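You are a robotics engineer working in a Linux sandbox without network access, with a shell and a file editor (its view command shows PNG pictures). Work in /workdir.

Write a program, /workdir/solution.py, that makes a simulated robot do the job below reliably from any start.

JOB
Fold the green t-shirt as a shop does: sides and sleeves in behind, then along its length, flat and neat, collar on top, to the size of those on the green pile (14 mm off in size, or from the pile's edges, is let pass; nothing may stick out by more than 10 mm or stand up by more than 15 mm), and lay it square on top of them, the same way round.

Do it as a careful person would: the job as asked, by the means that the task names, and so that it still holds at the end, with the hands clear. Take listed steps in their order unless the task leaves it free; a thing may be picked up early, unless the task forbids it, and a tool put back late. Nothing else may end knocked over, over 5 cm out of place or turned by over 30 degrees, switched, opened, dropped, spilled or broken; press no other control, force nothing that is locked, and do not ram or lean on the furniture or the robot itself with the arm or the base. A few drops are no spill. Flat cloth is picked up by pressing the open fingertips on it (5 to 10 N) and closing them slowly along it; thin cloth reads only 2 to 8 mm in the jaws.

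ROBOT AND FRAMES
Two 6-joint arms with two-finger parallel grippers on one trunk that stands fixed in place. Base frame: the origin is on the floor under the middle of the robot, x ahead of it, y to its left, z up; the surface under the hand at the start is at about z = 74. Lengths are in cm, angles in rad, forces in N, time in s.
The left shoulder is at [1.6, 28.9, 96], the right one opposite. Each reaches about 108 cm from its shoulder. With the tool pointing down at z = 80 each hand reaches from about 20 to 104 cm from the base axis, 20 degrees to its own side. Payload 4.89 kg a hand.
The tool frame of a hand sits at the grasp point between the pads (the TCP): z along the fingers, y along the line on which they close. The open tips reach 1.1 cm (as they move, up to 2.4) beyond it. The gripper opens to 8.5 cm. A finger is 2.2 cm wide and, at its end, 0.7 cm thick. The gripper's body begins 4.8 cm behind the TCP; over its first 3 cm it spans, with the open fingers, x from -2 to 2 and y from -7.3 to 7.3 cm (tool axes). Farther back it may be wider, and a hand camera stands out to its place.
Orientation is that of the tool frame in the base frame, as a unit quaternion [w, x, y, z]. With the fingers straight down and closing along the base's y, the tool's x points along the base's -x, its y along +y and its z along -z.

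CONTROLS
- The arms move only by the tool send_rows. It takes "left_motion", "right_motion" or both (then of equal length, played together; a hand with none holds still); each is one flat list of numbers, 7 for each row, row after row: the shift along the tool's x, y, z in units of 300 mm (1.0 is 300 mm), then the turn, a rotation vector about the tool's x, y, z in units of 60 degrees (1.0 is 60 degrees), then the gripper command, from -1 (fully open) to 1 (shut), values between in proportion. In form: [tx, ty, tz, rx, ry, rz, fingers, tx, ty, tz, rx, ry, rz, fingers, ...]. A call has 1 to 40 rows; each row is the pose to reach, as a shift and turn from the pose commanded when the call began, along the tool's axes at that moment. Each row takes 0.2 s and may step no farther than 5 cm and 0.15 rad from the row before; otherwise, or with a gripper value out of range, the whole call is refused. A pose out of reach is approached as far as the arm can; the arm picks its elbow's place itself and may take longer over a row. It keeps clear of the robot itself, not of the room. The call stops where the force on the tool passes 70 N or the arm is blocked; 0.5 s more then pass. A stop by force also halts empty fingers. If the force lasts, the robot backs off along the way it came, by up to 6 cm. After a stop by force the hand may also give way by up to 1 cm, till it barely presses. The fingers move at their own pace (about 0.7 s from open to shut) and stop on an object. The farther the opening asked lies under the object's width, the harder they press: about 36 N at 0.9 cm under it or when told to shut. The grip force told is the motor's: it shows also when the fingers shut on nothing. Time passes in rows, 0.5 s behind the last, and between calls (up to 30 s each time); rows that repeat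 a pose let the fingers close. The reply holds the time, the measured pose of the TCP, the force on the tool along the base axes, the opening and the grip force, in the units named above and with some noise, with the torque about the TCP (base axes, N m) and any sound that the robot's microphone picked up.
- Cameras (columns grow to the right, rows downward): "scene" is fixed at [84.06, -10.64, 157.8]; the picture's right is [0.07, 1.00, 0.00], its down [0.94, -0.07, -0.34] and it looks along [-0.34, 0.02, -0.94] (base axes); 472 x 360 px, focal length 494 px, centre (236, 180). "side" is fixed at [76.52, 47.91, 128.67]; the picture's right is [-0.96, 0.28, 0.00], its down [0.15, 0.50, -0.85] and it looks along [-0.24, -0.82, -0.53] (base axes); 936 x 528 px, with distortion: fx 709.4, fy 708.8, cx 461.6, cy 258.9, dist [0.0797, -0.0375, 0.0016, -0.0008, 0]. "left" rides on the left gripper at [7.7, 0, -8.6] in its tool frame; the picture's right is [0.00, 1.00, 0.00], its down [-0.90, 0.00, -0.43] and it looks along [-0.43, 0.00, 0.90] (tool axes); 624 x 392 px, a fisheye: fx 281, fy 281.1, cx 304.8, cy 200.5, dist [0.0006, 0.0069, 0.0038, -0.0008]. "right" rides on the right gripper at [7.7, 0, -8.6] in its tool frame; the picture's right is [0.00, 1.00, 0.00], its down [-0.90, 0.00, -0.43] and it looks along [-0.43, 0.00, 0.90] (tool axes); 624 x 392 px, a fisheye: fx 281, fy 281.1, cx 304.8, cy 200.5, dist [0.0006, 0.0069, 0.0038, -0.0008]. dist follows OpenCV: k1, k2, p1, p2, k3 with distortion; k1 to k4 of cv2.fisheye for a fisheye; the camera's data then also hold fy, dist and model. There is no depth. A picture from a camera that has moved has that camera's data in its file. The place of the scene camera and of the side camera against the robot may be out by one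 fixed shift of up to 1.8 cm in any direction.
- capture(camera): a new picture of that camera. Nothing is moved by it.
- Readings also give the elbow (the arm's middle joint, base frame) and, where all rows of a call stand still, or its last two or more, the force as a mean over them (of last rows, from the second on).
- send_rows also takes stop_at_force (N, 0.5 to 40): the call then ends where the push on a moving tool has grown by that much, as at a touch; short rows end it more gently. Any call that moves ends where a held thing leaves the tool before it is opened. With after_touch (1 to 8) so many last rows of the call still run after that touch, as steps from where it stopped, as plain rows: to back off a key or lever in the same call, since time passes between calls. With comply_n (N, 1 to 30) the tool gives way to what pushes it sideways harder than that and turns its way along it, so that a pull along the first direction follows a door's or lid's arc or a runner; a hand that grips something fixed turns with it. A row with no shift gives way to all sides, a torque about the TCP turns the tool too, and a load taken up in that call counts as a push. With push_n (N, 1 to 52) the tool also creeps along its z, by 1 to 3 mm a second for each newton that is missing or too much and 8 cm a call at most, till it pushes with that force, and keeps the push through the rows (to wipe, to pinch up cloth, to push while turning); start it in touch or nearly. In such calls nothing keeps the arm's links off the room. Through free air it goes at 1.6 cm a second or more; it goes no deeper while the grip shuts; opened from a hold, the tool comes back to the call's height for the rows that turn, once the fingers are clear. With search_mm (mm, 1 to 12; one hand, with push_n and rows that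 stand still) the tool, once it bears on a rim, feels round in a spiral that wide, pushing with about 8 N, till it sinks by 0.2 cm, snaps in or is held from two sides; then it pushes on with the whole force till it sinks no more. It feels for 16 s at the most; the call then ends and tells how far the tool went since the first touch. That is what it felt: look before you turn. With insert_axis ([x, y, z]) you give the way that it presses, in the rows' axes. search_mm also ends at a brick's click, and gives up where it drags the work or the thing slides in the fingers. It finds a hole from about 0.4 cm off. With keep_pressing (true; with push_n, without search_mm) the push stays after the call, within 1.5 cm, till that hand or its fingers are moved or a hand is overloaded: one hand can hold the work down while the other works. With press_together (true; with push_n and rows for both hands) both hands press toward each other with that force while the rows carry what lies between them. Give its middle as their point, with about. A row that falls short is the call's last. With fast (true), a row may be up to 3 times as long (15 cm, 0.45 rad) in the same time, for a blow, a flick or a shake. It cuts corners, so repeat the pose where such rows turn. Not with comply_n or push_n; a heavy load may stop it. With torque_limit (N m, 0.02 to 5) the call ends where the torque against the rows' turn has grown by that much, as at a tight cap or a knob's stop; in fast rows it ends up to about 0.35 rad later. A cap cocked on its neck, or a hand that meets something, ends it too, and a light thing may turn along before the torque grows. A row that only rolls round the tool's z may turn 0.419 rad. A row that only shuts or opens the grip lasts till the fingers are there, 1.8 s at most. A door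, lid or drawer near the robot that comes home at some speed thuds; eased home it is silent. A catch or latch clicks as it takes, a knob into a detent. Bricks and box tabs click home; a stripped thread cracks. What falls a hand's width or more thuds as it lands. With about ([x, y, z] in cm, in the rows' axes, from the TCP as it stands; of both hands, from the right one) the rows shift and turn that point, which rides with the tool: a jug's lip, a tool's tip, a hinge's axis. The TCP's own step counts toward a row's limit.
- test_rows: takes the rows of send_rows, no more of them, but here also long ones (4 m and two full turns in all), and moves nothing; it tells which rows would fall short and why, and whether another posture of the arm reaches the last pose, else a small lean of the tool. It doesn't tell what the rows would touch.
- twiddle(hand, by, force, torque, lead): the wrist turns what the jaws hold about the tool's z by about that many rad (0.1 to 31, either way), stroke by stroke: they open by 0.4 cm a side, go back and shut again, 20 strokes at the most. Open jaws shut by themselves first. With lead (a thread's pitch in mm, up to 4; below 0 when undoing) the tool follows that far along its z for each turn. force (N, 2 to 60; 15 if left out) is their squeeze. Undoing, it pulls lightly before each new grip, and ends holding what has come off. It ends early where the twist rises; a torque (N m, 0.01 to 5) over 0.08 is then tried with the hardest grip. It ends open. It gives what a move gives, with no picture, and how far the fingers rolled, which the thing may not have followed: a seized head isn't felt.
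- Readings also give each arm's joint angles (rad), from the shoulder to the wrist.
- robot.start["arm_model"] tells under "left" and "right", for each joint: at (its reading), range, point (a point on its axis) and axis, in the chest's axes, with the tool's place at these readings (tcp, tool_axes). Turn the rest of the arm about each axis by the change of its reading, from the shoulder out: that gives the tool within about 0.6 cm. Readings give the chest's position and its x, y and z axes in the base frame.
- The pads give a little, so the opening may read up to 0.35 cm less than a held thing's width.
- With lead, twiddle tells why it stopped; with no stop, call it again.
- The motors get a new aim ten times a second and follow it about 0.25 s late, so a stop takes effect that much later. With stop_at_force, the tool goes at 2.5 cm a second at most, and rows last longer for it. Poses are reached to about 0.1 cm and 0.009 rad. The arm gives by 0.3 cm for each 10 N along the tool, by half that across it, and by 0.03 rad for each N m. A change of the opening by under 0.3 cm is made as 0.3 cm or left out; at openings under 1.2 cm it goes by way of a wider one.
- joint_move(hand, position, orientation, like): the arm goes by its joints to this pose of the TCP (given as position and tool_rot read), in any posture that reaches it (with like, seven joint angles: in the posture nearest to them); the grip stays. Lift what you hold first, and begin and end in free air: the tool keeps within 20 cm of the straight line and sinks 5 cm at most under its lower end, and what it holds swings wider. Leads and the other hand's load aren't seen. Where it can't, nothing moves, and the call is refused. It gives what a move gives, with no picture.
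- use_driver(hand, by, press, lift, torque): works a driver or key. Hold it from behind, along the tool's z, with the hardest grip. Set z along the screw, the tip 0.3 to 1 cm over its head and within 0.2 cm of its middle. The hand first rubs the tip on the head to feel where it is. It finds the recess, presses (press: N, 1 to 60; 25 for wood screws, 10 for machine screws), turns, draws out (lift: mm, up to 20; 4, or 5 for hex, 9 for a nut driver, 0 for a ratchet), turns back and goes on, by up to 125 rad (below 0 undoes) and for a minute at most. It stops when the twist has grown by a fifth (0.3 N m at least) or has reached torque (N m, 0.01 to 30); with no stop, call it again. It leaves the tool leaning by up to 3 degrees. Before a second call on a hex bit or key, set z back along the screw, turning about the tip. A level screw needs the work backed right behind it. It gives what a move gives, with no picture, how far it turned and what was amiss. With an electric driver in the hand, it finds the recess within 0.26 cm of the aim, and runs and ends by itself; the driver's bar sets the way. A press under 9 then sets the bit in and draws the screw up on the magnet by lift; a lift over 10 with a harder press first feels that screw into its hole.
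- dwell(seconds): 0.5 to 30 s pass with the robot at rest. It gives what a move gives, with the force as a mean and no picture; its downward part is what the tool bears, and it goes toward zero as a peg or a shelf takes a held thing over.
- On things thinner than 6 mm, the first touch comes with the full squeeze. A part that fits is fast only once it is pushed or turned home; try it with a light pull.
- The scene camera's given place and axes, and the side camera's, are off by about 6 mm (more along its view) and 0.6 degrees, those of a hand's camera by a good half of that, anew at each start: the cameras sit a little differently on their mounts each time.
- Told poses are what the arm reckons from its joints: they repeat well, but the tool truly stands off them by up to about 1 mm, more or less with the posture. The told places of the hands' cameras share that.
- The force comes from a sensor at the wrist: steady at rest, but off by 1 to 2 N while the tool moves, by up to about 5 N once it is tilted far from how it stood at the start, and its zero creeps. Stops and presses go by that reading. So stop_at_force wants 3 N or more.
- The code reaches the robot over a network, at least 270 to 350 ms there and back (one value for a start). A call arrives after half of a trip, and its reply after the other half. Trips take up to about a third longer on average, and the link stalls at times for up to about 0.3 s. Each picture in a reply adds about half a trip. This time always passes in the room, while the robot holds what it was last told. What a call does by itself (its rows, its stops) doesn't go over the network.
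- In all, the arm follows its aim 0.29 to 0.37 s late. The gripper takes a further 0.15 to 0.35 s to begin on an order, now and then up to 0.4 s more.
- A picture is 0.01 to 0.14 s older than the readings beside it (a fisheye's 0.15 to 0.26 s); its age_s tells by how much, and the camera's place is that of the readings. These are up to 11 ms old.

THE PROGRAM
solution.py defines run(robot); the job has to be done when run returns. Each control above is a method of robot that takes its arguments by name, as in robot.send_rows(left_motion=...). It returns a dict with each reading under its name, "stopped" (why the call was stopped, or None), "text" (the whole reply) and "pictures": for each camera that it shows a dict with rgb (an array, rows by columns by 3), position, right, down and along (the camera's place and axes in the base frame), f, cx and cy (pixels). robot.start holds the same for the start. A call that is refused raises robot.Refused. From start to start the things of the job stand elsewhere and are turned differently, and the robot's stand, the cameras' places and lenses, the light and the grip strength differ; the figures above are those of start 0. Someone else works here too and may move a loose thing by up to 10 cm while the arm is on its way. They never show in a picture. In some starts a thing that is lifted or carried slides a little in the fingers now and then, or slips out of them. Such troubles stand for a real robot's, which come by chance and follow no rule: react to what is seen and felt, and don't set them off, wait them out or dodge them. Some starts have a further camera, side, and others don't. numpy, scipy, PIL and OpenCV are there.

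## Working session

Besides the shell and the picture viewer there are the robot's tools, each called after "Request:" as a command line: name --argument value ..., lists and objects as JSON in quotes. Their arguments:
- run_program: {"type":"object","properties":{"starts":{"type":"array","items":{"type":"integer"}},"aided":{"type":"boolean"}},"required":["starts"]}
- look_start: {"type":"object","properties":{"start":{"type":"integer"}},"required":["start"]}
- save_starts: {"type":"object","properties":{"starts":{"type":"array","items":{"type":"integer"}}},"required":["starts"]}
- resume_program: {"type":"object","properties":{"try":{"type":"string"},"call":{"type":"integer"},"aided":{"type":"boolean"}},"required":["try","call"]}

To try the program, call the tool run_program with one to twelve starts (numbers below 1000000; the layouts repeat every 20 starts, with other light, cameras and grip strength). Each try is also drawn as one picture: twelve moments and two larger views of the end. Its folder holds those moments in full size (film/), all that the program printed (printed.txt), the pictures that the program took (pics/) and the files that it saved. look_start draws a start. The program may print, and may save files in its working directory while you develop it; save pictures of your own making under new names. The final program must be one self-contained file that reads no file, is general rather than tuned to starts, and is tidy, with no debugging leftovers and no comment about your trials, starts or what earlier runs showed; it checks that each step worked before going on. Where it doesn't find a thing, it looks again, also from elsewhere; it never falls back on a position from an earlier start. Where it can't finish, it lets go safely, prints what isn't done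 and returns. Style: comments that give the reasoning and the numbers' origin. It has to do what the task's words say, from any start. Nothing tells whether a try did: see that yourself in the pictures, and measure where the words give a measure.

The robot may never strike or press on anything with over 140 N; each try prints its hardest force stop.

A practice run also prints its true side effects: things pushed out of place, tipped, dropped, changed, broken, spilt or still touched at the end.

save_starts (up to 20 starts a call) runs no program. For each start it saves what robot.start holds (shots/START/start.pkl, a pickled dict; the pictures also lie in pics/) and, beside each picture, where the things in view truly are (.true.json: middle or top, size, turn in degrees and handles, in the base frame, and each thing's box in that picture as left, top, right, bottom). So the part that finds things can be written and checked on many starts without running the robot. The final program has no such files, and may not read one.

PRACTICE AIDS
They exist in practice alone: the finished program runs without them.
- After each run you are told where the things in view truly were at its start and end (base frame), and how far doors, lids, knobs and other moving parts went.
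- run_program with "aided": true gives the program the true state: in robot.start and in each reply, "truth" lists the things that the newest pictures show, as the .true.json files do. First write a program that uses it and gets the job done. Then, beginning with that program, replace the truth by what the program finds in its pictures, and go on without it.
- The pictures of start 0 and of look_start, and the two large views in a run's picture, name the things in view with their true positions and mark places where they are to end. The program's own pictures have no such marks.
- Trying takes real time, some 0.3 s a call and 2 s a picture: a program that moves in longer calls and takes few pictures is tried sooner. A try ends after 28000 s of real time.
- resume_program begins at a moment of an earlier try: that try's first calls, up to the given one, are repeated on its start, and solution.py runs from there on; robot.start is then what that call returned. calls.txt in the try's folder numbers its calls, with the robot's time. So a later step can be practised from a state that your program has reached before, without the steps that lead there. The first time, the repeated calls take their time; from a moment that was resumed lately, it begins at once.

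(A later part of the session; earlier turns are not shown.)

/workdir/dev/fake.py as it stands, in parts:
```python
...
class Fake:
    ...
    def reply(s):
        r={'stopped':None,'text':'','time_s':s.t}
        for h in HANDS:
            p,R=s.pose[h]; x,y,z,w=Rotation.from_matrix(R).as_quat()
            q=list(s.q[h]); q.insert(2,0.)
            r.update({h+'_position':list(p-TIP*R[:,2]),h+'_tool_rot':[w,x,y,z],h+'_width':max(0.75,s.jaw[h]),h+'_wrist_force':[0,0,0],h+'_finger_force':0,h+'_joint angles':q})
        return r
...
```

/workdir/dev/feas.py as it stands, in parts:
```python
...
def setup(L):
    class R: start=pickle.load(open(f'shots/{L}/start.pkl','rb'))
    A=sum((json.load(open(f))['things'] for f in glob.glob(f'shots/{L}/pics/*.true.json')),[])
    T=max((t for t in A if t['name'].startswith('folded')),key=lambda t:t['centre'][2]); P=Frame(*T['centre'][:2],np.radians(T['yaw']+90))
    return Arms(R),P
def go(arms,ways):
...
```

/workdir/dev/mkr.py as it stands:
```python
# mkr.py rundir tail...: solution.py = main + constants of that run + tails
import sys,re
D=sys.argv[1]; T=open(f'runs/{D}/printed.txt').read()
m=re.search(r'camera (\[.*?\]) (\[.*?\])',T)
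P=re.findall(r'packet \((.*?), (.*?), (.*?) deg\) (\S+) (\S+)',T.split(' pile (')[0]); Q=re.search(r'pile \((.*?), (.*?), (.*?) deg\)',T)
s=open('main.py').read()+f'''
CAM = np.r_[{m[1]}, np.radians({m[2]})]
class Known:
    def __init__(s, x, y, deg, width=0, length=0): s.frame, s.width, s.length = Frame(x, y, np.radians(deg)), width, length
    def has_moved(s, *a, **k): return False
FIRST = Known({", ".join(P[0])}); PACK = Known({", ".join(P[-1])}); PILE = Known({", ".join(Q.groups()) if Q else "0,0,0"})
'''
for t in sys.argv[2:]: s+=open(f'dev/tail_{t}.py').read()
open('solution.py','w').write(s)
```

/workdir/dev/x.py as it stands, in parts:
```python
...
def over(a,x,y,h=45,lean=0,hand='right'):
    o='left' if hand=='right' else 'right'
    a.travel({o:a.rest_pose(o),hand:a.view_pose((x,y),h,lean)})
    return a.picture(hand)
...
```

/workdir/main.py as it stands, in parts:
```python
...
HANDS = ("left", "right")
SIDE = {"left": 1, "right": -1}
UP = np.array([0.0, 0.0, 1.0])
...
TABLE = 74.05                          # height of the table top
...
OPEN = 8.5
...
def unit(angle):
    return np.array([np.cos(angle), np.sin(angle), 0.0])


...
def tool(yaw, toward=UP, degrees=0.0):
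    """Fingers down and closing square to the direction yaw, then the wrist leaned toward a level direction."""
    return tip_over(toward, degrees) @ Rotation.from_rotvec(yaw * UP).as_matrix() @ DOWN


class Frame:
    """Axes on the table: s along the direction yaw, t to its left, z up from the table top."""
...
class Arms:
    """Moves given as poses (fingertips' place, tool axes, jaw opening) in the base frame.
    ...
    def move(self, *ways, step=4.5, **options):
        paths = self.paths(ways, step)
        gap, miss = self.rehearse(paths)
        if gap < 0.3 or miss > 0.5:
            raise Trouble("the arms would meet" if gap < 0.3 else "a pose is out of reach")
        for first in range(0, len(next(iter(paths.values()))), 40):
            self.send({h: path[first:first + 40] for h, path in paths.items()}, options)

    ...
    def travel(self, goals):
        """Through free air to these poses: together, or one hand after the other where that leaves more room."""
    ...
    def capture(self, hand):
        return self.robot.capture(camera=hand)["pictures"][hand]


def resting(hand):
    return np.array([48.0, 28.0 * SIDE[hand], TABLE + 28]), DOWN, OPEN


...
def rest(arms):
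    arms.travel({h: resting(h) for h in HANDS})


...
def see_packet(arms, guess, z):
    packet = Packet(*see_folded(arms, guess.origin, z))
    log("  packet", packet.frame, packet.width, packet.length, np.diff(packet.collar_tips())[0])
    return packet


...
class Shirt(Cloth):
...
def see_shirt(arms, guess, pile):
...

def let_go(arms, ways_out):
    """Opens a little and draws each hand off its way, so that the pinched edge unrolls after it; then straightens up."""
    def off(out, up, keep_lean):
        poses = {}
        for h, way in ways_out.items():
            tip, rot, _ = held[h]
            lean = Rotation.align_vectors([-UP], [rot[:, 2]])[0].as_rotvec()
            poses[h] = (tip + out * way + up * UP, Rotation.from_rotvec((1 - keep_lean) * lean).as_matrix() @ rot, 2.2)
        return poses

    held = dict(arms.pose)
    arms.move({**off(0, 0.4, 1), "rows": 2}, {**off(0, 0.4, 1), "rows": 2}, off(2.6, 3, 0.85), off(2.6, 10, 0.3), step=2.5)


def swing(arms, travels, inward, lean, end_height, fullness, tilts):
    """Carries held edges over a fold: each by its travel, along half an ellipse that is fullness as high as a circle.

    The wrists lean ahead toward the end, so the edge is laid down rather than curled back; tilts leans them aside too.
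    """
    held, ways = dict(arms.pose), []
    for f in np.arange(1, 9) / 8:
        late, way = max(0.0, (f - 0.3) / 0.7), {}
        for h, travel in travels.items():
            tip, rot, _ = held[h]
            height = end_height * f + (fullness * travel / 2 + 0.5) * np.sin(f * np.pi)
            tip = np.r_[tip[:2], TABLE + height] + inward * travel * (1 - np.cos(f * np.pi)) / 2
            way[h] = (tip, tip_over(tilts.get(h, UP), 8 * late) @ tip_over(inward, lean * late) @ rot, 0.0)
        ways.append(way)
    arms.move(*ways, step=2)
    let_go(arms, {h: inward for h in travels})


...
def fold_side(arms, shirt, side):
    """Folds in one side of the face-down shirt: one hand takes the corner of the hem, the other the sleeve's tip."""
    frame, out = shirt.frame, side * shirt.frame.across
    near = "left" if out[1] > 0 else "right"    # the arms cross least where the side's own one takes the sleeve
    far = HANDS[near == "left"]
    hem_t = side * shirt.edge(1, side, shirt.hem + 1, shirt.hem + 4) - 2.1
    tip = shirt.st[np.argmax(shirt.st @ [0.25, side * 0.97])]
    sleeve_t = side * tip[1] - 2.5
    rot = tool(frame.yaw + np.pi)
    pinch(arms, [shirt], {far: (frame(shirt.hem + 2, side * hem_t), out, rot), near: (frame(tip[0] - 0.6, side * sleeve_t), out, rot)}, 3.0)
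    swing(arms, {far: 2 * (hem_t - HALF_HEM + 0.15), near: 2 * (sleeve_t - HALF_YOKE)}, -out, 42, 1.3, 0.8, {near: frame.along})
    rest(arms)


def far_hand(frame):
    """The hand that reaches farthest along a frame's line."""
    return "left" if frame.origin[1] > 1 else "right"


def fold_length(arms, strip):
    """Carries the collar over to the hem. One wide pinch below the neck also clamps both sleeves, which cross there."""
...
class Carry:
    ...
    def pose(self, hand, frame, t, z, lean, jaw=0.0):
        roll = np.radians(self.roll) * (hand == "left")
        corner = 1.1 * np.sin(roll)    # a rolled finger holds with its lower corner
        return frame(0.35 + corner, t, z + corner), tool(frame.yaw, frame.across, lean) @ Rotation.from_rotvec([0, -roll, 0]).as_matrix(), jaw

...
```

Request:
resume_program --try "runs/056_start79" --call 54 --aided true

```text
start 79: the program crashed; ended at 155 s after 17 calls; force stops 0; side effects: none; picture: runs/068_start79/film.png
truly, at the start (base frame, cm): green t-shirt middle [60.4, -5.7, 74.2], its own corners (two of the hem, then the upper outer ends) [[41.7, 7.2, 74.2], [42.6, -19.7, 74.4], [69.8, -26.3, 74.3], [68.5, 15.5, 74.3]], the middle of its top edge [76.4, -5.2, 74.2], 100% lying open; folded green t-shirt middle [45.5, -32.8, 77.0], turned -91.0 degrees; folded green t-shirt middle [45.1, -32.7, 75.0], turned -94.0 degrees; duster middle [61.2, 33.1, 75.8], its own corners [[58.7, 44.2, 74.5], [60.5, 34.6, 74.1], [70.1, 24.6, 74.8], [55.1, 35.9, 74.3]], 25% lying open
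truly, at the end (base frame, cm): green t-shirt middle [64.6, 0.9, 75.3], its own corners (two of the hem, then the upper outer ends) [[71.8, 3.3, 75.0], [71.6, -2.6, 75.0], [65.7, 5.4, 75.7], [68.2, -3.3, 75.2]], the middle of its top edge [73.4, 0.7, 74.4], 28% lying open; duster middle [61.2, 33.1, 75.8], its own corners [[58.7, 44.2, 74.5], [60.5, 34.6, 74.1], [70.1, 24.6, 74.8], [55.1, 35.9, 74.3]], 25% lying open; folded green t-shirt middle [45.5, -32.8, 77.0], turned -91.0 degrees; folded green t-shirt middle [45.1, -32.7, 75.0], turned -94.0 degrees
  shirt (72.62, 0.50, 178.9 deg) 2 0.95 35.35
  strip -0.05 [7.57, 7.74, 7.77, 7.44] [7.56, 7.78, 7.74, 7.7]
Traceback (most recent call last):
  File "solution.py", line 1007, in run
    frame = fold_length(arms, strip)
  File "solution.py", line 777, in fold_length
    swing(arms, {hand: collar - hem - 12.85}, -frame.along, 45, 3, 0.95, {})
    ~~~~~^^^^^^^^^^^^^^^^^^^^^^^^^^^^^^^^^^^^^^^^^^^^^^^^^^^^^^^^^^^^^^^^^^^
  File "solution.py", line 668, in swing
    let_go(arms, {h: inward for h in travels})
    ~~~~~~^^^^^^^^^^^^^^^^^^^^^^^^^^^^^^^^^^^^
  File "solution.py", line 1000, in let_go
    arms.move(*w, step=2.5); arms.capture(o)
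    ~~~~~~~~~^^^^^^^^^^^^^^
  File "solution.py", line 235, in move
    raise Trouble("the arms would meet" if gap < 0.3 else "a pose is out of reach")
<run_path>.Trouble: a pose is out of reach
```

```bash
cd /workdir; R=068 python3 dev/zs.py 3 400 11 '(left|10._right)' 67,0.5,77 67,0.5,77 67,0.5,77 67,0.5,77 67,0.5,77 65,0.5,76
```

```text
(no output)
```

View /workdir/dev/s.png

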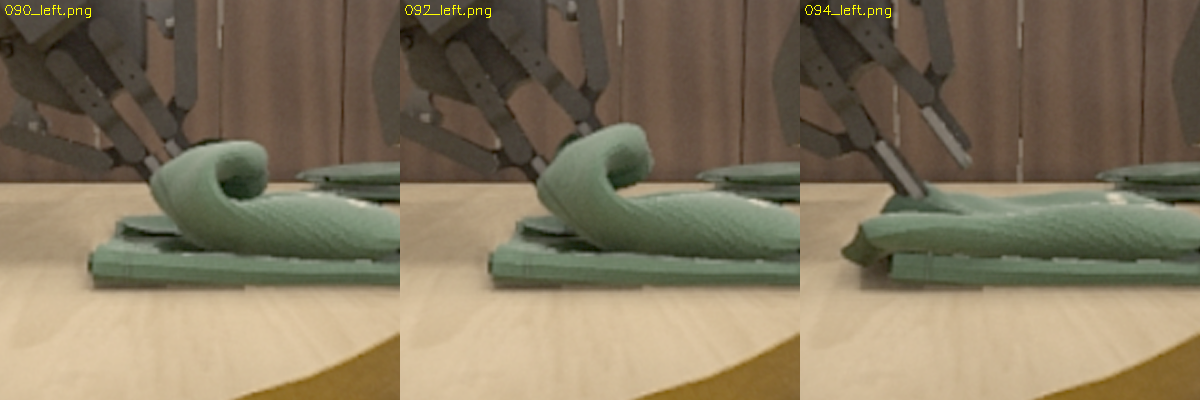

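```bash
cd /workdir; cat > dev/t15.py <<'E'
import sys; sys.path.insert(0,'dev')
from feas import *
for x,y in ((67.3,1),(68.3,1),(69.3,1),(68.3,-3),(68.3,1.1),(68.3,8)):
    out=[]
    for o,up,k in ((0,0.4,1),(2.6,3,.85),(3,1.2,1),(3.3,1.2,.9),(3.5,1.2,.85),(5,1.8,.75),(5.5,2,.65),(5.5,10,.3)):
        arms,P=setup(19); h='left' if y>1 else 'right'
        go(arms,[{'left':resting('left'),'right':resting('right')}])
        e=go(arms,[{h:(np.array([x+o,y,TABLE+3+up]),tool(np.pi/2,unit(0),37*k),2.2)}])
        out.append('%.2f'%arms.reply[h+'_joint angles'][3] if e<0.3 else 'X%.1f'%e)
    print(x,y,out)
E
OMP_NUM_THREADS=1 python3 dev/t15.py
```

```text
67.3 1 ['0.44', '0.40', 'X9.9', '0.23', '0.33', '0.35', '0.49', '0.80']
68.3 1 ['0.33', '0.28', 'X46.2', 'X5.4', '0.15', '0.21', '0.39', '0.74']
69.3 1 ['0.15', 'X1.8', 'X53.0', 'X15.4', 'X8.5', 'X6.6', '0.25', '0.68']
68.3 -3 ['0.54', '0.51', '0.11', '0.37', '0.45', '0.47', '0.58', '0.86']
68.3 1.1 ['0.45', '0.42', 'X9.3', '0.24', '0.35', '0.37', '0.50', '0.81']
68.3 8 ['0.70', '0.68', '0.46', '0.58', '0.64', '0.65', '0.73', '0.98']
```

```bash
cd /workdir; python3 - <<'E'
s=open('main.py').read()
s=s.replace('''def let_go(arms, ways_out):
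    """Opens a little and draws each hand off its way, so that the pinched edge unrolls after it; then straightens up."""''','''def let_go(arms, ways_out, course=((2.6, 3, 0.85), (2.6, 10, 0.3))):
    """Opens a little and draws each hand off its way, so that the pinched edge unrolls after it.

    Each point of the course tells how far out and up the fingertips go, and what part of its lean the wrist keeps.
    """''')
s=s.replace("off(2.6, 3, 0.85), off(2.6, 10, 0.3), step=2.5)","*[off(*point) for point in course], step=2.5)")
s=s.replace('''    arms.move(*ways, step=2)
    let_go(arms, {h: inward for h in travels})
''','''    arms.move(*ways, step=2)
''')
s=s.replace('''{near: frame.along})
    rest(arms)''','''{near: frame.along})
    let_go(arms, {h: -out for h in HANDS})
    rest(arms)''')
s=s.replace('''-frame.along, 45, 3, 0.95, {})
''','''-frame.along, 45, 3, 0.95, {})
    # The collar is now hooked back round the outer finger, which has to stay low for 3 cm to tip it over.
    let_go(arms, {hand: -frame.along}, ((3.3, 1.0, 0.82), (5, 1.6, 0.65), (5, 10, 0.3)))
''')
open('main.py','w').write(s)
E
cat > dev/tail_l.py <<'E'

def run(robot):
    arms = Arms(robot); arms.camera_error["right"] = CAM
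    strip = see_shirt(arms, Frame(72.5, FIRST.frame.origin[1], np.pi), PILE.frame)
    frame = fold_length(arms, strip)
    p = see_packet(arms, frame, 2.0)
E
python3 dev/mkr.py 056_start79 truth l; grep capture runs/048_start44/calls.txt | sed -n '14,22p' | tr '\n' ' '; cat runs/048_start44/printed.txt | head
```

```text
60 129.8 s capture 61 130.2 s capture 70 153.8 s capture 74 163.0 s capture 82 183.1 s capture 83 183.7 s capture 89 196.9 s capture 90 197.4 s capture 115 237.5 s capture {'hold': (28.5, 13.7, 2.1), 'lean': 45}
  camera [0.19, 0.18, -0.08] [-0.02, -0.26, 0.04] 2054 0.2
  shirt (49.27, 3.79, -11.0 deg) [0.25, 0.37]
    top 0.85
  shirt (72.86, 1.69, 179.9 deg) [1.25, 2.24]
    top 2.65
  short 1.89
  shirt (72.73, 1.89, 179.6 deg) [0.94, 1.85]
    top 2.25
  short 0.69
```

Request:
resume_program --try "runs/056_start79" --call 54 --aided true

```text
start 79: the program ran to its end; ended at 154 s after 15 calls; force stops 0; side effects: none; picture: runs/069_start79/film.png
truly, at the start (base frame, cm): green t-shirt middle [60.4, -5.7, 74.2], its own corners (two of the hem, then the upper outer ends) [[41.7, 7.2, 74.2], [42.6, -19.7, 74.4], [69.8, -26.3, 74.3], [68.5, 15.5, 74.3]], the middle of its top edge [76.4, -5.2, 74.2], 100% lying open; folded green t-shirt middle [45.5, -32.8, 77.0], turned -91.0 degrees; folded green t-shirt middle [45.1, -32.7, 75.0], turned -94.0 degrees; duster middle [61.2, 33.1, 75.8], its own corners [[58.7, 44.2, 74.5], [60.5, 34.6, 74.1], [70.1, 24.6, 74.8], [55.1, 35.9, 74.3]], 25% lying open
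truly, at the end (base frame, cm): green t-shirt middle [64.3, 1.0, 75.3], its own corners (two of the hem, then the upper outer ends) [[71.8, 3.2, 75.0], [71.7, -2.6, 75.0], [65.2, 5.7, 75.8], [67.7, -3.2, 75.1]], the middle of its top edge [73.0, 1.2, 74.8], 28% lying open; duster middle [61.2, 33.1, 75.8], its own corners [[58.7, 44.2, 74.5], [60.5, 34.6, 74.1], [70.1, 24.6, 74.8], [55.1, 35.9, 74.3]], 25% lying open
  shirt (72.62, 0.50, 178.9 deg) 2 0.95 35.35
  strip -0.05 [7.57, 7.74, 7.77, 7.44] [7.56, 7.78, 7.74, 7.7]
    top 3.55  packet (65.20, 0.69, 0.4 deg) 15.1 17.44 0.25
```

```bash
cd /workdir; python3 dev/mkr.py 048_start42 truth l
```

```text
(no output)
```

Request:
resume_program --try "runs/048_start42" --call 54 --aided true

```text
start 42: the program ran to its end; ended at 152 s after 15 calls; force stops 0; side effects: none; picture: runs/070_start42/film.png
truly, at the start (base frame, cm): green t-shirt middle [67.5, 0.4, 74.2], its own corners (two of the hem, then the upper outer ends) [[47.9, 11.9, 74.2], [50.8, -14.9, 74.4], [78.4, -19.4, 74.3], [74.0, 22.1, 74.3]], the middle of its top edge [83.5, 2.1, 74.2], 100% lying open; duster middle [61.2, 38.0, 75.8], its own corners [[58.7, 49.2, 74.5], [60.5, 39.5, 74.1], [70.2, 29.5, 74.8], [55.1, 40.9, 74.3]], 25% lying open; folded green t-shirt middle [48.6, -36.2, 77.0], turned -61.0 degrees; folded green t-shirt middle [48.1, -35.8, 75.0], turned -64.0 degrees
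truly, at the end (base frame, cm): green t-shirt middle [64.0, 0.7, 75.3], its own corners (two of the hem, then the upper outer ends) [[71.7, 4.0, 75.0], [71.7, -3.2, 75.4], [65.2, 5.3, 75.6], [66.5, -2.9, 75.7]], the middle of its top edge [71.6, 0.7, 76.0], 30% lying open; duster middle [61.2, 38.0, 75.8], its own corners [[58.7, 49.2, 74.5], [60.5, 39.5, 74.1], [70.2, 29.5, 74.8], [55.1, 40.9, 74.3]], 25% lying open
  shirt (72.51, 0.71, -179.0 deg) 2 0.95 35.33
  strip -0.14 [8.09, 8.07, 7.8, 7.53] [7.92, 7.94, 7.96, 7.85]
    top 3.95  packet (64.71, 0.48, -1.2 deg) 15.46 17.21 0.16
```

```bash
cd /workdir; python3 dev/mkr.py 048_start48 truth l
```

```text
(no output)
```

Request:
resume_program --try "runs/048_start48" --call 54 --aided true

```text
start 48: the program ran to its end; ended at 154 s after 15 calls; force stops 0; side effects: none; picture: runs/071_start48/film.png
truly, at the start (base frame, cm): green t-shirt middle [65.2, 2.0, 74.2], its own corners (two of the hem, then the upper outer ends) [[47.4, 16.1, 74.2], [46.5, -10.8, 74.4], [73.2, -19.2, 74.3], [74.7, 22.5, 74.3]], the middle of its top edge [81.2, 1.4, 74.2], 100% lying open; folded green t-shirt middle [70.0, -33.9, 77.0], turned -58.0 degrees; duster middle [61.2, 38.0, 75.8], its own corners [[58.7, 49.2, 74.5], [60.5, 39.5, 74.1], [70.2, 29.5, 74.8], [55.1, 40.9, 74.3]], 25% lying open; folded green t-shirt middle [69.4, -33.8, 75.0], turned -61.0 degrees
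truly, at the end (base frame, cm): green t-shirt middle [63.9, 0.4, 75.4], its own corners (two of the hem, then the upper outer ends) [[71.2, 3.4, 75.1], [71.4, -3.6, 75.2], [65.1, 5.5, 76.0], [67.0, -3.2, 75.1]], the middle of its top edge [68.7, 0.1, 76.2], 27% lying open; duster middle [61.2, 38.0, 75.8], its own corners [[58.7, 49.2, 74.5], [60.5, 39.5, 74.1], [70.2, 29.5, 74.8], [55.1, 40.9, 74.3]], 25% lying open; folded green t-shirt middle [70.0, -33.9, 77.0], turned -58.0 degrees; folded green t-shirt middle [69.4, -33.8, 75.0], turned -61.0 degrees
  shirt (72.51, 0.35, -179.6 deg) 2 0.94 35.18
  strip -0.31 [8.24, 8.06, 7.63, 7.32] [7.89, 7.95, 7.88, 7.93]
    top 5.75  packet (64.12, 0.19, -1.9 deg) 15.5 16.13 -1.04
```

```bash
cd /workdir; python3 dev/mkr.py 048_start44 truth l
```

```text
(no output)
```

Request:
resume_program --try "runs/048_start44" --call 70 --aided true

```text
start 44: the program ran to its end; ended at 187 s after 15 calls; force stops 0; side effects: none; picture: runs/072_start44/film.png
truly, at the start (base frame, cm): green t-shirt middle [67.1, 0.3, 74.2], its own corners (two of the hem, then the upper outer ends) [[51.9, 17.1, 74.2], [46.7, -9.3, 74.4], [71.7, -21.9, 74.3], [79.8, 19.1, 74.3]], the middle of its top edge [82.9, -2.8, 74.2], 100% lying open; folded green t-shirt middle [57.0, -31.3, 77.0], turned -115.0 degrees; folded green t-shirt middle [56.7, -31.2, 75.0], turned -118.0 degrees; duster middle [61.2, 38.0, 75.8], its own corners [[58.7, 49.2, 74.5], [60.5, 39.5, 74.1], [70.2, 29.5, 74.8], [55.1, 40.9, 74.3]], 25% lying open
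truly, at the end (base frame, cm): green t-shirt middle [64.0, 1.8, 75.4], its own corners (two of the hem, then the upper outer ends) [[71.5, 5.2, 75.0], [70.7, -1.6, 75.4], [65.1, 6.0, 76.0], [66.6, -1.5, 75.2]], the middle of its top edge [72.0, 2.2, 75.7], 29% lying open; duster middle [61.2, 38.0, 75.8], its own corners [[58.7, 49.2, 74.5], [60.5, 39.5, 74.1], [70.2, 29.5, 74.8], [55.1, 40.9, 74.3]], 25% lying open; folded green t-shirt middle [57.0, -31.3, 77.0], turned -115.0 degrees; folded green t-shirt middle [56.7, -31.2, 75.0], turned -118.0 degrees
  shirt (72.37, 1.71, -179.8 deg) 2 0.94 34.75
  strip -0.17 [7.91, 8.01, 7.98, 7.58] [7.97, 8.12, 7.9, 7.93]
    top 4.05  packet (64.56, 1.65, 1.1 deg) 15.31 16.99 0.73
```

```bash
cd /workdir; cat > dev/tail_l.py <<'E'

COURSE = [(1.5, 0.3, 0.7), (3, 0.2, 0.5), (4.5, 0.2, 0.4), (6, 0.4, 0.3), (6, 10, 0.3)]
OBS = True
_lg = let_go
def let_go(arms, ways_out, course):
    if not OBS: return _lg(arms, ways_out, COURSE)
    def off(out, up, keep_lean, jaw=2.2):
        poses = {}
        for h, way in ways_out.items():
            tip, rot, _ = held[h]
            lean = Rotation.align_vectors([-UP], [rot[:, 2]])[0].as_rotvec()
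            poses[h] = (tip + out * way + up * UP, Rotation.from_rotvec((1 - keep_lean) * lean).as_matrix() @ rot, jaw)
        return poses
    held = dict(arms.pose); o = HANDS["left" in ways_out]
    for w in [[{**off(0, 0.4, 1), "rows": 2}, {**off(0, 0.4, 1), "rows": 2}]] + [[off(*c)] for c in COURSE]:
        arms.move(*w, step=2.5); arms.capture(o)
def rest(arms): pass
def run(robot):
    arms = Arms(robot); arms.camera_error["right"] = CAM
    strip = see_shirt(arms, Frame(72.5, FIRST.frame.origin[1], np.pi), PILE.frame)
    h = far_hand(strip.frame); o = HANDS[h == "left"]; d = unit(-SIDE[o] * np.pi / 2)
    arms.travel({x: resting(x) for x in HANDS})
    if OBS: arms.travel({o: (strip.frame(4, 0, 6) - 19 * d, tool(-SIDE[o] * np.pi / 2, -d, 55), OPEN)})
    frame = fold_length(arms, strip)
    see_packet(arms, frame, 2.0)
E
python3 dev/mkr.py 048_start48 truth l
```

```text
(no output)
```

Request:
resume_program --try "runs/048_start48" --call 54 --aided true

```text
start 48: the program ran to its end; ended at 168 s after 27 calls; force stops 0; side effects: none; picture: runs/073_start48/film.png
truly, at the start (base frame, cm): green t-shirt middle [65.2, 2.0, 74.2], its own corners (two of the hem, then the upper outer ends) [[47.4, 16.1, 74.2], [46.5, -10.8, 74.4], [73.2, -19.2, 74.3], [74.7, 22.5, 74.3]], the middle of its top edge [81.2, 1.4, 74.2], 100% lying open; folded green t-shirt middle [70.0, -33.9, 77.0], turned -58.0 degrees; duster middle [61.2, 38.0, 75.8], its own corners [[58.7, 49.2, 74.5], [60.5, 39.5, 74.1], [70.2, 29.5, 74.8], [55.1, 40.9, 74.3]], 25% lying open; folded green t-shirt middle [69.4, -33.8, 75.0], turned -61.0 degrees
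truly, at the end (base frame, cm): green t-shirt middle [64.2, 0.2, 75.3], its own corners (two of the hem, then the upper outer ends) [[71.4, 3.3, 74.9], [71.5, -3.5, 75.2], [65.2, 5.3, 75.7], [67.9, -3.6, 75.2]], the middle of its top edge [72.8, 0.4, 74.6], 29% lying open; duster middle [61.2, 38.0, 75.8], its own corners [[58.7, 49.2, 74.5], [60.5, 39.5, 74.1], [70.2, 29.5, 74.8], [55.1, 40.9, 74.3]], 25% lying open; folded green t-shirt middle [70.0, -33.9, 77.0], turned -58.0 degrees; folded green t-shirt middle [69.4, -33.8, 75.0], turned -61.0 degrees
  shirt (72.49, 0.36, -179.6 deg) 2 0.94 35.24
  strip -0.29 [8.12, 7.95, 7.64, 7.34] [7.88, 7.93, 7.86, 7.91]
    top 3.65  packet (64.81, 0.06, 0.6 deg) 15.41 17.41 0.17
```

```bash
cd /workdir; R=073 python3 dev/zs.py 4 380 9 '(left|10._right)' 68,0.5,77 68,0.5,77 68,0.5,77 68,0.5,77 68,0.5,77 68,0.5,77 65,0.5,76
```

```text
(no output)
```

View /workdir/dev/s.png

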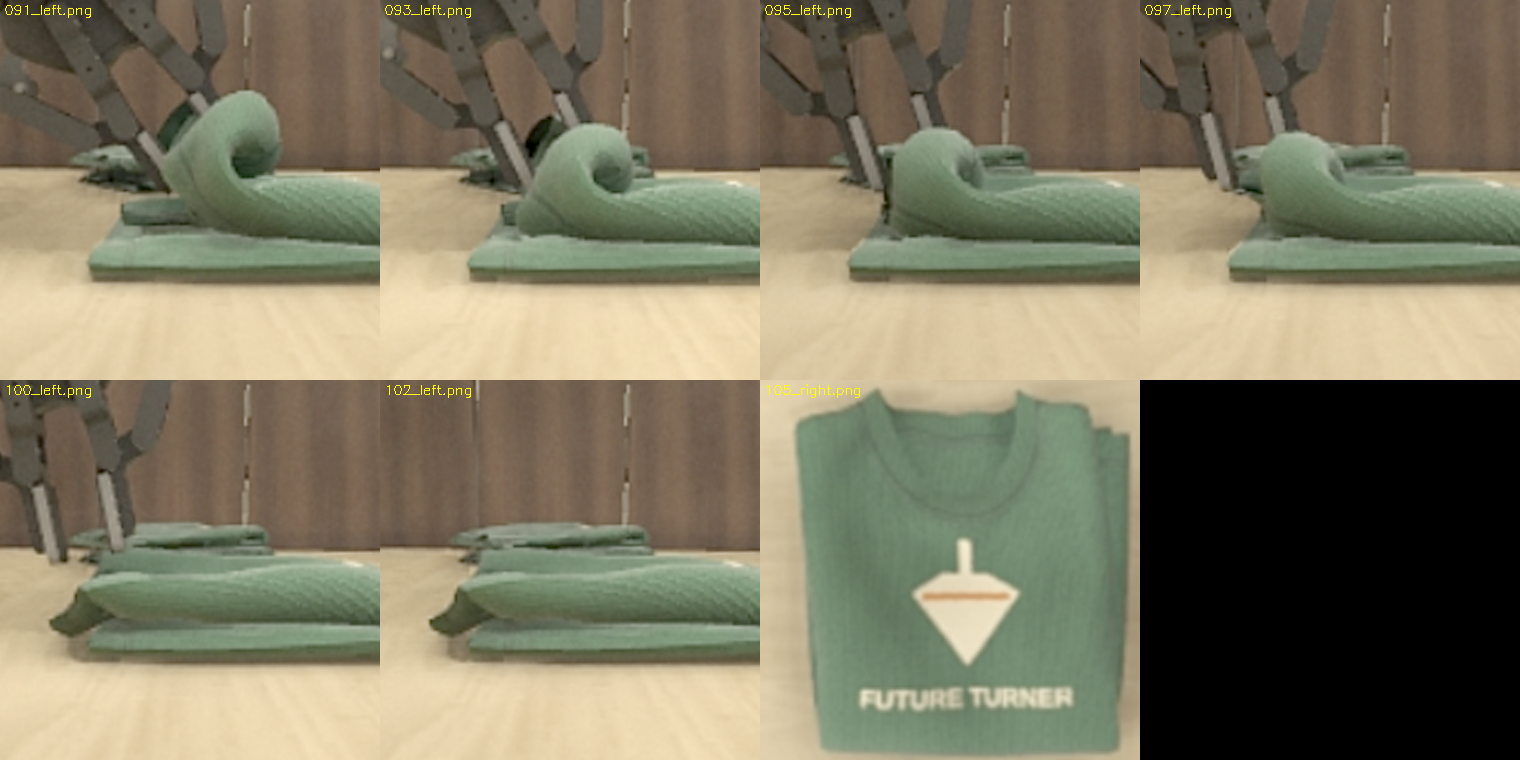

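```bash
cd /workdir; sed -i 's/((3.3, 1.0, 0.82), (5, 1.6, 0.65), (5, 10, 0.3))/((1.5, 0.3, 0.7), (3, 0.2, 0.5), (5, 0.2, 0.35), (7.5, 0.3, 0.2), (7.5, 10, 0.2))/; s/which has to stay low for 3 cm to tip it over/which has to stay low for 6 cm to tip it over/' main.py
cat > dev/tail_l.py <<'E'

def run(robot):
    arms = Arms(robot); arms.camera_error["right"] = CAM
    strip = see_shirt(arms, Frame(72.5, FIRST.frame.origin[1], np.pi), PILE.frame)
    frame = fold_length(arms, strip)
    p = see_packet(arms, frame, 2.0)
E
python3 dev/mkr.py 056_start79 truth l
```

```text
(no output)
```

Request:
resume_program --try "runs/056_start79" --call 54 --aided true

```text
start 79: the program ran to its end; ended at 155 s after 15 calls; force stops 0; side effects: none; picture: runs/074_start79/film.png
truly, at the start (base frame, cm): green t-shirt middle [60.4, -5.7, 74.2], its own corners (two of the hem, then the upper outer ends) [[41.7, 7.2, 74.2], [42.6, -19.7, 74.4], [69.8, -26.3, 74.3], [68.5, 15.5, 74.3]], the middle of its top edge [76.4, -5.2, 74.2], 100% lying open; folded green t-shirt middle [45.5, -32.8, 77.0], turned -91.0 degrees; folded green t-shirt middle [45.1, -32.7, 75.0], turned -94.0 degrees; duster middle [61.2, 33.1, 75.8], its own corners [[58.7, 44.2, 74.5], [60.5, 34.6, 74.1], [70.1, 24.6, 74.8], [55.1, 35.9, 74.3]], 25% lying open
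truly, at the end (base frame, cm): green t-shirt middle [64.6, 0.9, 75.3], its own corners (two of the hem, then the upper outer ends) [[71.8, 3.2, 75.0], [71.7, -2.6, 75.0], [65.7, 5.4, 75.7], [68.3, -3.1, 75.2]], the middle of its top edge [70.3, 0.8, 76.6], 27% lying open; duster middle [61.2, 33.1, 75.8], its own corners [[58.7, 44.2, 74.5], [60.5, 34.6, 74.1], [70.1, 24.6, 74.8], [55.1, 35.9, 74.3]], 25% lying open
  shirt (72.62, 0.50, 178.9 deg) 2 0.95 35.35
  strip -0.05 [7.57, 7.74, 7.77, 7.44] [7.56, 7.78, 7.74, 7.7]
    top 4.05  packet (65.24, 0.63, -0.1 deg) 15.0 17.05 1.09
```

```bash
cd /workdir; python3 dev/mkr.py 048_start42 truth l
```

```text
(no output)
```

Request:
resume_program --try "runs/048_start42" --call 54 --aided true

```text
start 42: the program ran to its end; ended at 152 s after 15 calls; force stops 0; side effects: none; picture: runs/075_start42/film.png
truly, at the start (base frame, cm): green t-shirt middle [67.5, 0.4, 74.2], its own corners (two of the hem, then the upper outer ends) [[47.9, 11.9, 74.2], [50.8, -14.9, 74.4], [78.4, -19.4, 74.3], [74.0, 22.1, 74.3]], the middle of its top edge [83.5, 2.1, 74.2], 100% lying open; duster middle [61.2, 38.0, 75.8], its own corners [[58.7, 49.2, 74.5], [60.5, 39.5, 74.1], [70.2, 29.5, 74.8], [55.1, 40.9, 74.3]], 25% lying open; folded green t-shirt middle [48.6, -36.2, 77.0], turned -61.0 degrees; folded green t-shirt middle [48.1, -35.8, 75.0], turned -64.0 degrees
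truly, at the end (base frame, cm): green t-shirt middle [64.1, 0.5, 75.5], its own corners (two of the hem, then the upper outer ends) [[71.7, 4.1, 75.1], [71.6, -3.2, 75.4], [65.4, 5.3, 76.1], [66.4, -2.9, 75.6]], the middle of its top edge [68.7, 0.4, 76.0], 28% lying open; duster middle [61.2, 38.0, 75.8], its own corners [[58.7, 49.2, 74.5], [60.5, 39.5, 74.1], [70.2, 29.5, 74.8], [55.1, 40.9, 74.3]], 25% lying open
  shirt (72.55, 0.70, -178.9 deg) 2 0.95 35.33
  strip -0.18 [8.08, 8.05, 7.77, 7.48] [7.8, 7.96, 7.99, 7.9]
    top 5.65  packet (64.39, 0.50, -2.0 deg) 15.51 16.27 -0.75
```

```bash
cd /workdir; python3 dev/mkr.py 048_start48 truth l
```

```text
(no output)
```

Request:
resume_program --try "runs/048_start48" --call 54 --aided true

```text
start 48: the program ran to its end; ended at 154 s after 15 calls; force stops 0; side effects: none; picture: runs/076_start48/film.png
truly, at the start (base frame, cm): green t-shirt middle [65.2, 2.0, 74.2], its own corners (two of the hem, then the upper outer ends) [[47.4, 16.1, 74.2], [46.5, -10.8, 74.4], [73.2, -19.2, 74.3], [74.7, 22.5, 74.3]], the middle of its top edge [81.2, 1.4, 74.2], 100% lying open; folded green t-shirt middle [70.0, -33.9, 77.0], turned -58.0 degrees; duster middle [61.2, 38.0, 75.8], its own corners [[58.7, 49.2, 74.5], [60.5, 39.5, 74.1], [70.2, 29.5, 74.8], [55.1, 40.9, 74.3]], 25% lying open; folded green t-shirt middle [69.4, -33.8, 75.0], turned -61.0 degrees
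truly, at the end (base frame, cm): green t-shirt middle [64.0, 0.4, 75.4], its own corners (two of the hem, then the upper outer ends) [[71.4, 3.4, 74.9], [71.6, -3.6, 75.2], [65.0, 5.6, 75.9], [66.9, -3.3, 75.0]], the middle of its top edge [71.9, 0.2, 74.8], 28% lying open; duster middle [61.2, 38.0, 75.8], its own corners [[58.7, 49.2, 74.5], [60.5, 39.5, 74.1], [70.2, 29.5, 74.8], [55.1, 40.9, 74.3]], 25% lying open; folded green t-shirt middle [70.0, -33.9, 77.0], turned -58.0 degrees; folded green t-shirt middle [69.4, -33.8, 75.0], turned -61.0 degrees
  shirt (72.49, 0.36, -179.6 deg) 2 0.94 35.24
  strip -0.29 [8.12, 7.95, 7.64, 7.34] [7.88, 7.93, 7.86, 7.91]
    top 4.55  packet (64.66, 0.19, -1.2 deg) 15.52 17.1 -0.22
```

```bash
cd /workdir; python3 dev/mkr.py 048_start44 truth l
```

```text
(no output)
```

Request:
resume_program --try "runs/048_start44" --call 70 --aided true

```text
start 44: the program ran to its end; ended at 187 s after 15 calls; force stops 0; side effects: none; picture: runs/077_start44/film.png
truly, at the start (base frame, cm): green t-shirt middle [67.1, 0.3, 74.2], its own corners (two of the hem, then the upper outer ends) [[51.9, 17.1, 74.2], [46.7, -9.3, 74.4], [71.7, -21.9, 74.3], [79.8, 19.1, 74.3]], the middle of its top edge [82.9, -2.8, 74.2], 100% lying open; folded green t-shirt middle [57.0, -31.3, 77.0], turned -115.0 degrees; folded green t-shirt middle [56.7, -31.2, 75.0], turned -118.0 degrees; duster middle [61.2, 38.0, 75.8], its own corners [[58.7, 49.2, 74.5], [60.5, 39.5, 74.1], [70.2, 29.5, 74.8], [55.1, 40.9, 74.3]], 25% lying open
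truly, at the end (base frame, cm): green t-shirt middle [63.9, 1.8, 75.4], its own corners (two of the hem, then the upper outer ends) [[71.5, 5.2, 75.0], [70.6, -1.6, 75.4], [65.1, 6.0, 76.0], [66.6, -1.4, 75.2]], the middle of its top edge [72.0, 2.2, 75.7], 28% lying open; duster middle [61.2, 38.0, 75.8], its own corners [[58.7, 49.2, 74.5], [60.5, 39.5, 74.1], [70.2, 29.5, 74.8], [55.1, 40.9, 74.3]], 25% lying open; folded green t-shirt middle [57.0, -31.3, 77.0], turned -115.0 degrees; folded green t-shirt middle [56.7, -31.2, 75.0], turned -118.0 degrees
  shirt (72.37, 1.71, -179.8 deg) 2 0.94 34.75
  strip -0.17 [7.91, 8.01, 7.98, 7.58] [7.97, 8.12, 7.9, 7.93]
    top 4.15  packet (64.49, 1.62, 1.1 deg) 15.3 16.95 0.74
```

```bash
cd /workdir; cat > dev/tail_l.py <<'E'

COURSE = [(1.5, 0.3, 0.7), (3, 0.2, 0.5), (4.5, 0.2, 0.4), (6, 0.2, 0.3), (7.5, 0.3, 0.2), (7.5, 10, 0.2)]
OBS = True
STEP = 0.6
def let_go(arms, ways_out, course):
    def off(out, up, keep_lean, jaw=2.2):
        poses = {}
        for h, way in ways_out.items():
            tip, rot, _ = held[h]
            lean = Rotation.align_vectors([-UP], [rot[:, 2]])[0].as_rotvec()
            poses[h] = (tip + out * way + up * UP, Rotation.from_rotvec((1 - keep_lean) * lean).as_matrix() @ rot, jaw)
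        return poses
    held = dict(arms.pose); o = HANDS["left" in ways_out]
    ws = [[{**off(0, 0.4, 1), "rows": 2}, {**off(0, 0.4, 1), "rows": 3}]] + [[off(*c)] for c in COURSE]
    if not OBS:
        arms.move(*sum(ws[:-1], []), step=STEP); arms.move(*ws[-1]); return
    for w in ws:
        arms.move(*w, step=2.5); arms.capture(o)
def rest(arms): pass
def run(robot):
    arms = Arms(robot); arms.camera_error["right"] = CAM
    strip = see_shirt(arms, Frame(72.5, FIRST.frame.origin[1], np.pi), PILE.frame)
    h = far_hand(strip.frame); o = HANDS[h == "left"]; d = unit(-SIDE[o] * np.pi / 2)
    arms.travel({x: resting(x) for x in HANDS})
    if OBS: arms.travel({o: (strip.frame(4, 0, 9) - 17 * d, tool(-SIDE[o] * np.pi / 2, -d, 40), OPEN)})
    frame = fold_length(arms, strip)
    see_packet(arms, frame, 2.0)
E
python3 dev/mkr.py 048_start42 truth l
```

```text
(no output)
```

Request:
resume_program --try "runs/048_start42" --call 54 --aided true

```text
start 42: the program ran to its end; ended at 167 s after 29 calls; force stops 0; side effects: none; picture: runs/078_start42/film.png
truly, at the start (base frame, cm): green t-shirt middle [67.5, 0.4, 74.2], its own corners (two of the hem, then the upper outer ends) [[47.9, 11.9, 74.2], [50.8, -14.9, 74.4], [78.4, -19.4, 74.3], [74.0, 22.1, 74.3]], the middle of its top edge [83.5, 2.1, 74.2], 100% lying open; duster middle [61.2, 38.0, 75.8], its own corners [[58.7, 49.2, 74.5], [60.5, 39.5, 74.1], [70.2, 29.5, 74.8], [55.1, 40.9, 74.3]], 25% lying open; folded green t-shirt middle [48.6, -36.2, 77.0], turned -61.0 degrees; folded green t-shirt middle [48.1, -35.8, 75.0], turned -64.0 degrees
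truly, at the end (base frame, cm): green t-shirt middle [64.0, 0.5, 75.5], its own corners (two of the hem, then the upper outer ends) [[71.6, 4.1, 75.1], [71.5, -3.2, 75.5], [65.2, 5.1, 76.3], [66.3, -2.9, 75.7]], the middle of its top edge [68.5, 0.3, 76.1], 29% lying open; duster middle [61.2, 38.0, 75.8], its own corners [[58.7, 49.2, 74.5], [60.5, 39.5, 74.1], [70.2, 29.5, 74.8], [55.1, 40.9, 74.3]], 25% lying open
  shirt (72.55, 0.70, -178.9 deg) 2 0.95 35.33
  strip -0.18 [8.08, 8.05, 7.77, 7.48] [7.8, 7.96, 7.99, 7.9]
    top 6.05  packet (64.18, 0.49, -1.6 deg) 15.56 16.08 -0.91
```

```bash
cd /workdir; R=078 python3 dev/zs.py 4 380 9 '(left|1[01]._right)' 68,0.5,77 68,0.5,77 68,0.5,77 68,0.5,77 68,0.5,77 68,0.5,77 68,0.5,77 65,0.5,76
```

```text
(no output)
```

View /workdir/dev/s.png

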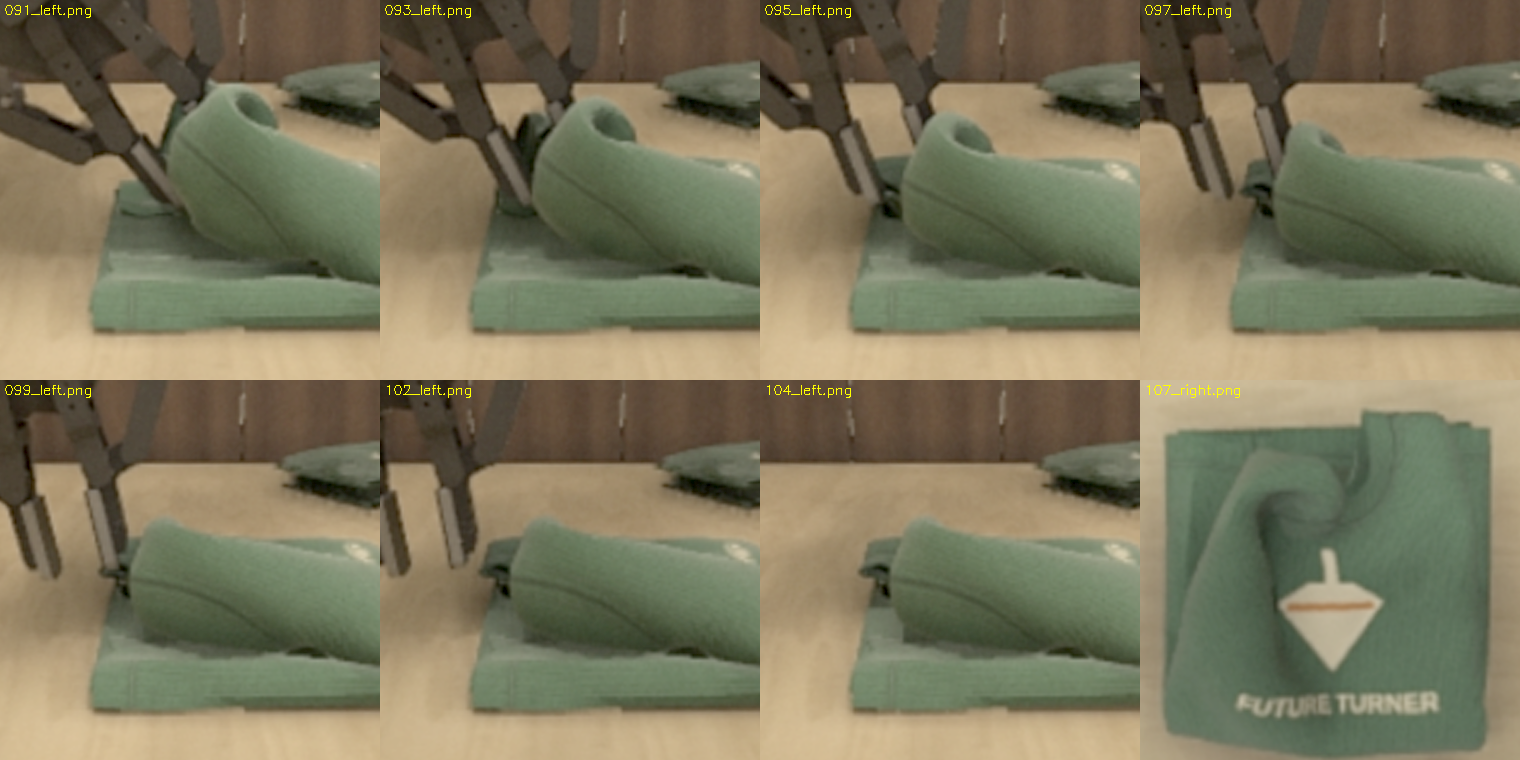

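```bash
cd /workdir; python3 - <<'E'
s=open('dev/tail_l.py').read()
s=s.replace("def off(out, up, keep_lean, jaw=2.2):","def off(out, up, keep_lean, left=0, jaw=2.2):").replace("tip + out * way + up * UP","tip + out * way + left * np.cross(UP, way) + up * UP")
import re
s=re.sub(r"COURSE = .*","COURSE = [(1.2, 0.5, 0.7, 1), (2.4, 0.5, 0.5, 2.5), (3.6, 0.4, 0.4, 4), (5, 0.4, 0.3, 5.5), (6.5, 0.5, 0.2, 7), (6.5, 10, 0.2, 7)]",s)
open('dev/tail_l.py','w').write(s)
E
python3 dev/mkr.py 048_start42 truth l
```

```text
(no output)
```

Request:
resume_program --try "runs/048_start42" --call 54 --aided true

```text
start 42: the program ran to its end; ended at 167 s after 29 calls; force stops 0; side effects: none; picture: runs/079_start42/film.png
truly, at the start (base frame, cm): green t-shirt middle [67.5, 0.4, 74.2], its own corners (two of the hem, then the upper outer ends) [[47.9, 11.9, 74.2], [50.8, -14.9, 74.4], [78.4, -19.4, 74.3], [74.0, 22.1, 74.3]], the middle of its top edge [83.5, 2.1, 74.2], 100% lying open; duster middle [61.2, 38.0, 75.8], its own corners [[58.7, 49.2, 74.5], [60.5, 39.5, 74.1], [70.2, 29.5, 74.8], [55.1, 40.9, 74.3]], 25% lying open; folded green t-shirt middle [48.6, -36.2, 77.0], turned -61.0 degrees; folded green t-shirt middle [48.1, -35.8, 75.0], turned -64.0 degrees
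truly, at the end (base frame, cm): green t-shirt middle [64.4, 1.3, 75.4], its own corners (two of the hem, then the upper outer ends) [[71.7, 4.1, 75.0], [71.9, -3.1, 74.9], [65.1, 6.1, 76.1], [67.2, -2.1, 74.8]], the middle of its top edge [72.6, 3.7, 75.2], 29% lying open; duster middle [61.2, 38.0, 75.8], its own corners [[58.7, 49.2, 74.5], [60.5, 39.5, 74.1], [70.2, 29.5, 74.8], [55.1, 40.9, 74.3]], 25% lying open
  shirt (72.55, 0.70, -178.9 deg) 2 0.95 35.34
  strip -0.18 [8.08, 8.05, 7.77, 7.48] [7.8, 7.96, 7.87, 7.9]
    top 4.95  packet (65.16, 0.77, 2.4 deg) 16.12 16.94 0.36
```

```bash
cd /workdir; R=079 python3 dev/zs.py 4 380 9 '(left|1[01]._right)' 68,0.5,77 68,0.5,77 68,0.5,77 68,0.5,77 68,0.5,77 68,0.5,77 68,0.5,77 65,0.5,76
```

```text
(no output)
```

View /workdir/dev/s.png

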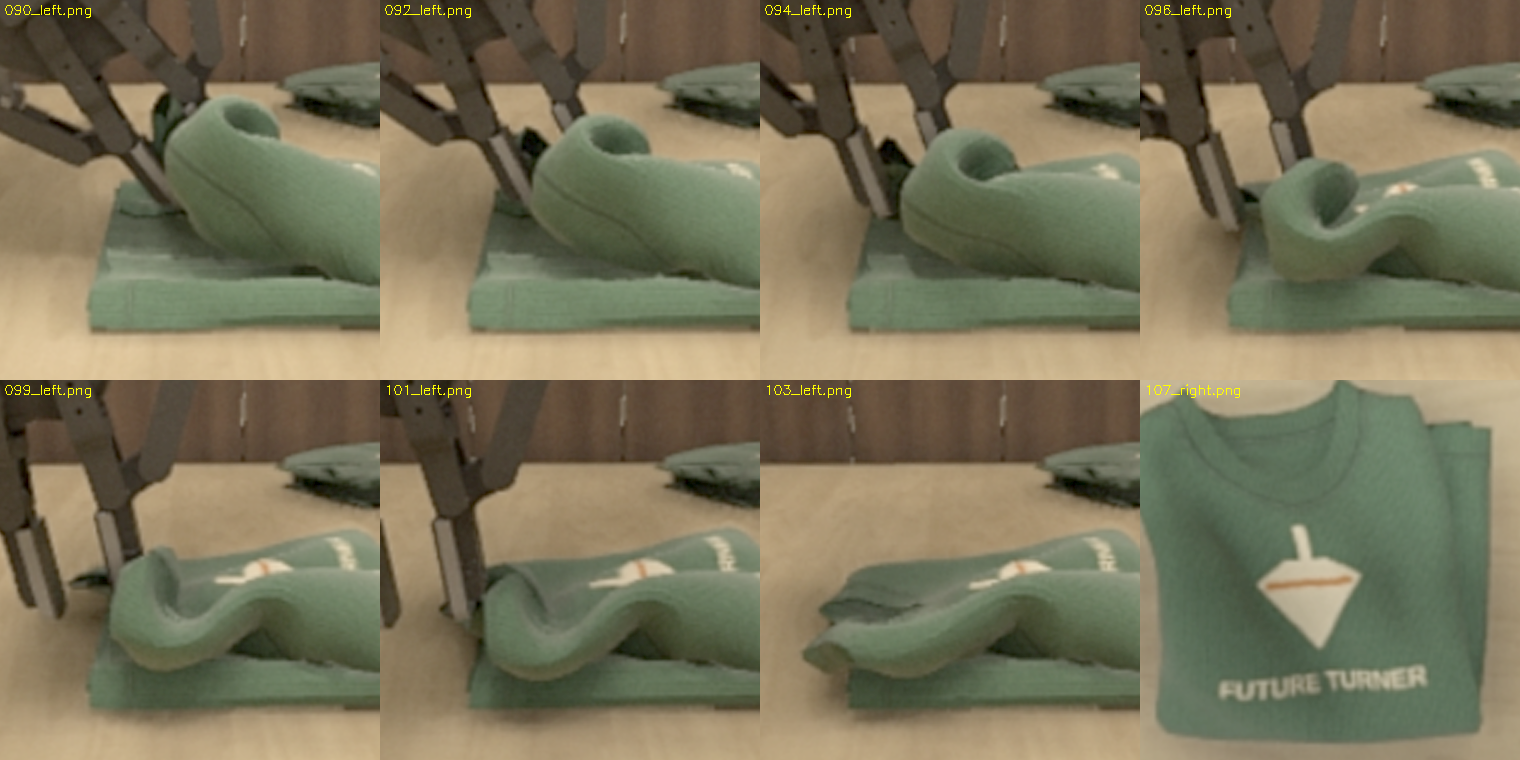

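```bash
cd /workdir; cat > dev/tail_m.py <<'E'

def rest(arms): pass
_mv = Arms.move
def observe(arms):
    tip = arms.pose["right"][0]; d = unit(-np.pi / 2)
    _mv(arms, {"left": (np.array([tip[0], tip[1] + 17, max(tip[2] + 3, TABLE + 8)]), tool(-np.pi / 2, -d, 42), OPEN)}, {"left": (np.array([tip[0], tip[1] + 17, max(tip[2] + 3, TABLE + 8)]), tool(-np.pi / 2, -d, 42), OPEN), "rows": 2})
    arms.capture("left"); print("P %.1f,%.1f,%.1f" % tuple(tip + [0, 0, 1]), end=" ")
def mv(self, *ways, **k):
    if len(ways) == 8:
        observe(self)
        for i in range(0, 8, 2):
            _mv(self, *ways[i:i + 2], **k); observe(self)
    else: _mv(self, *ways, **k)
Arms.move = mv
def run(robot):
    arms = Arms(robot); arms.camera_error["right"] = CAM
    strip = see_shirt(arms, Frame(72.5, FIRST.frame.origin[1], np.pi), PILE.frame)
    arms.travel({x: resting(x) for x in HANDS})
    frame = fold_length(arms, strip)
    see_packet(arms, frame, 2.0)
E
python3 dev/mkr.py 048_start42 truth m; grep capture runs/059_start42/calls.txt | sed -n '12,17p' | tr '\n' ' '
```

```text
44 96.5 s capture 45 97.0 s capture 54 121.0 s capture 58 129.6 s capture 66 148.9 s capture 91 190.2 s capture 
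```

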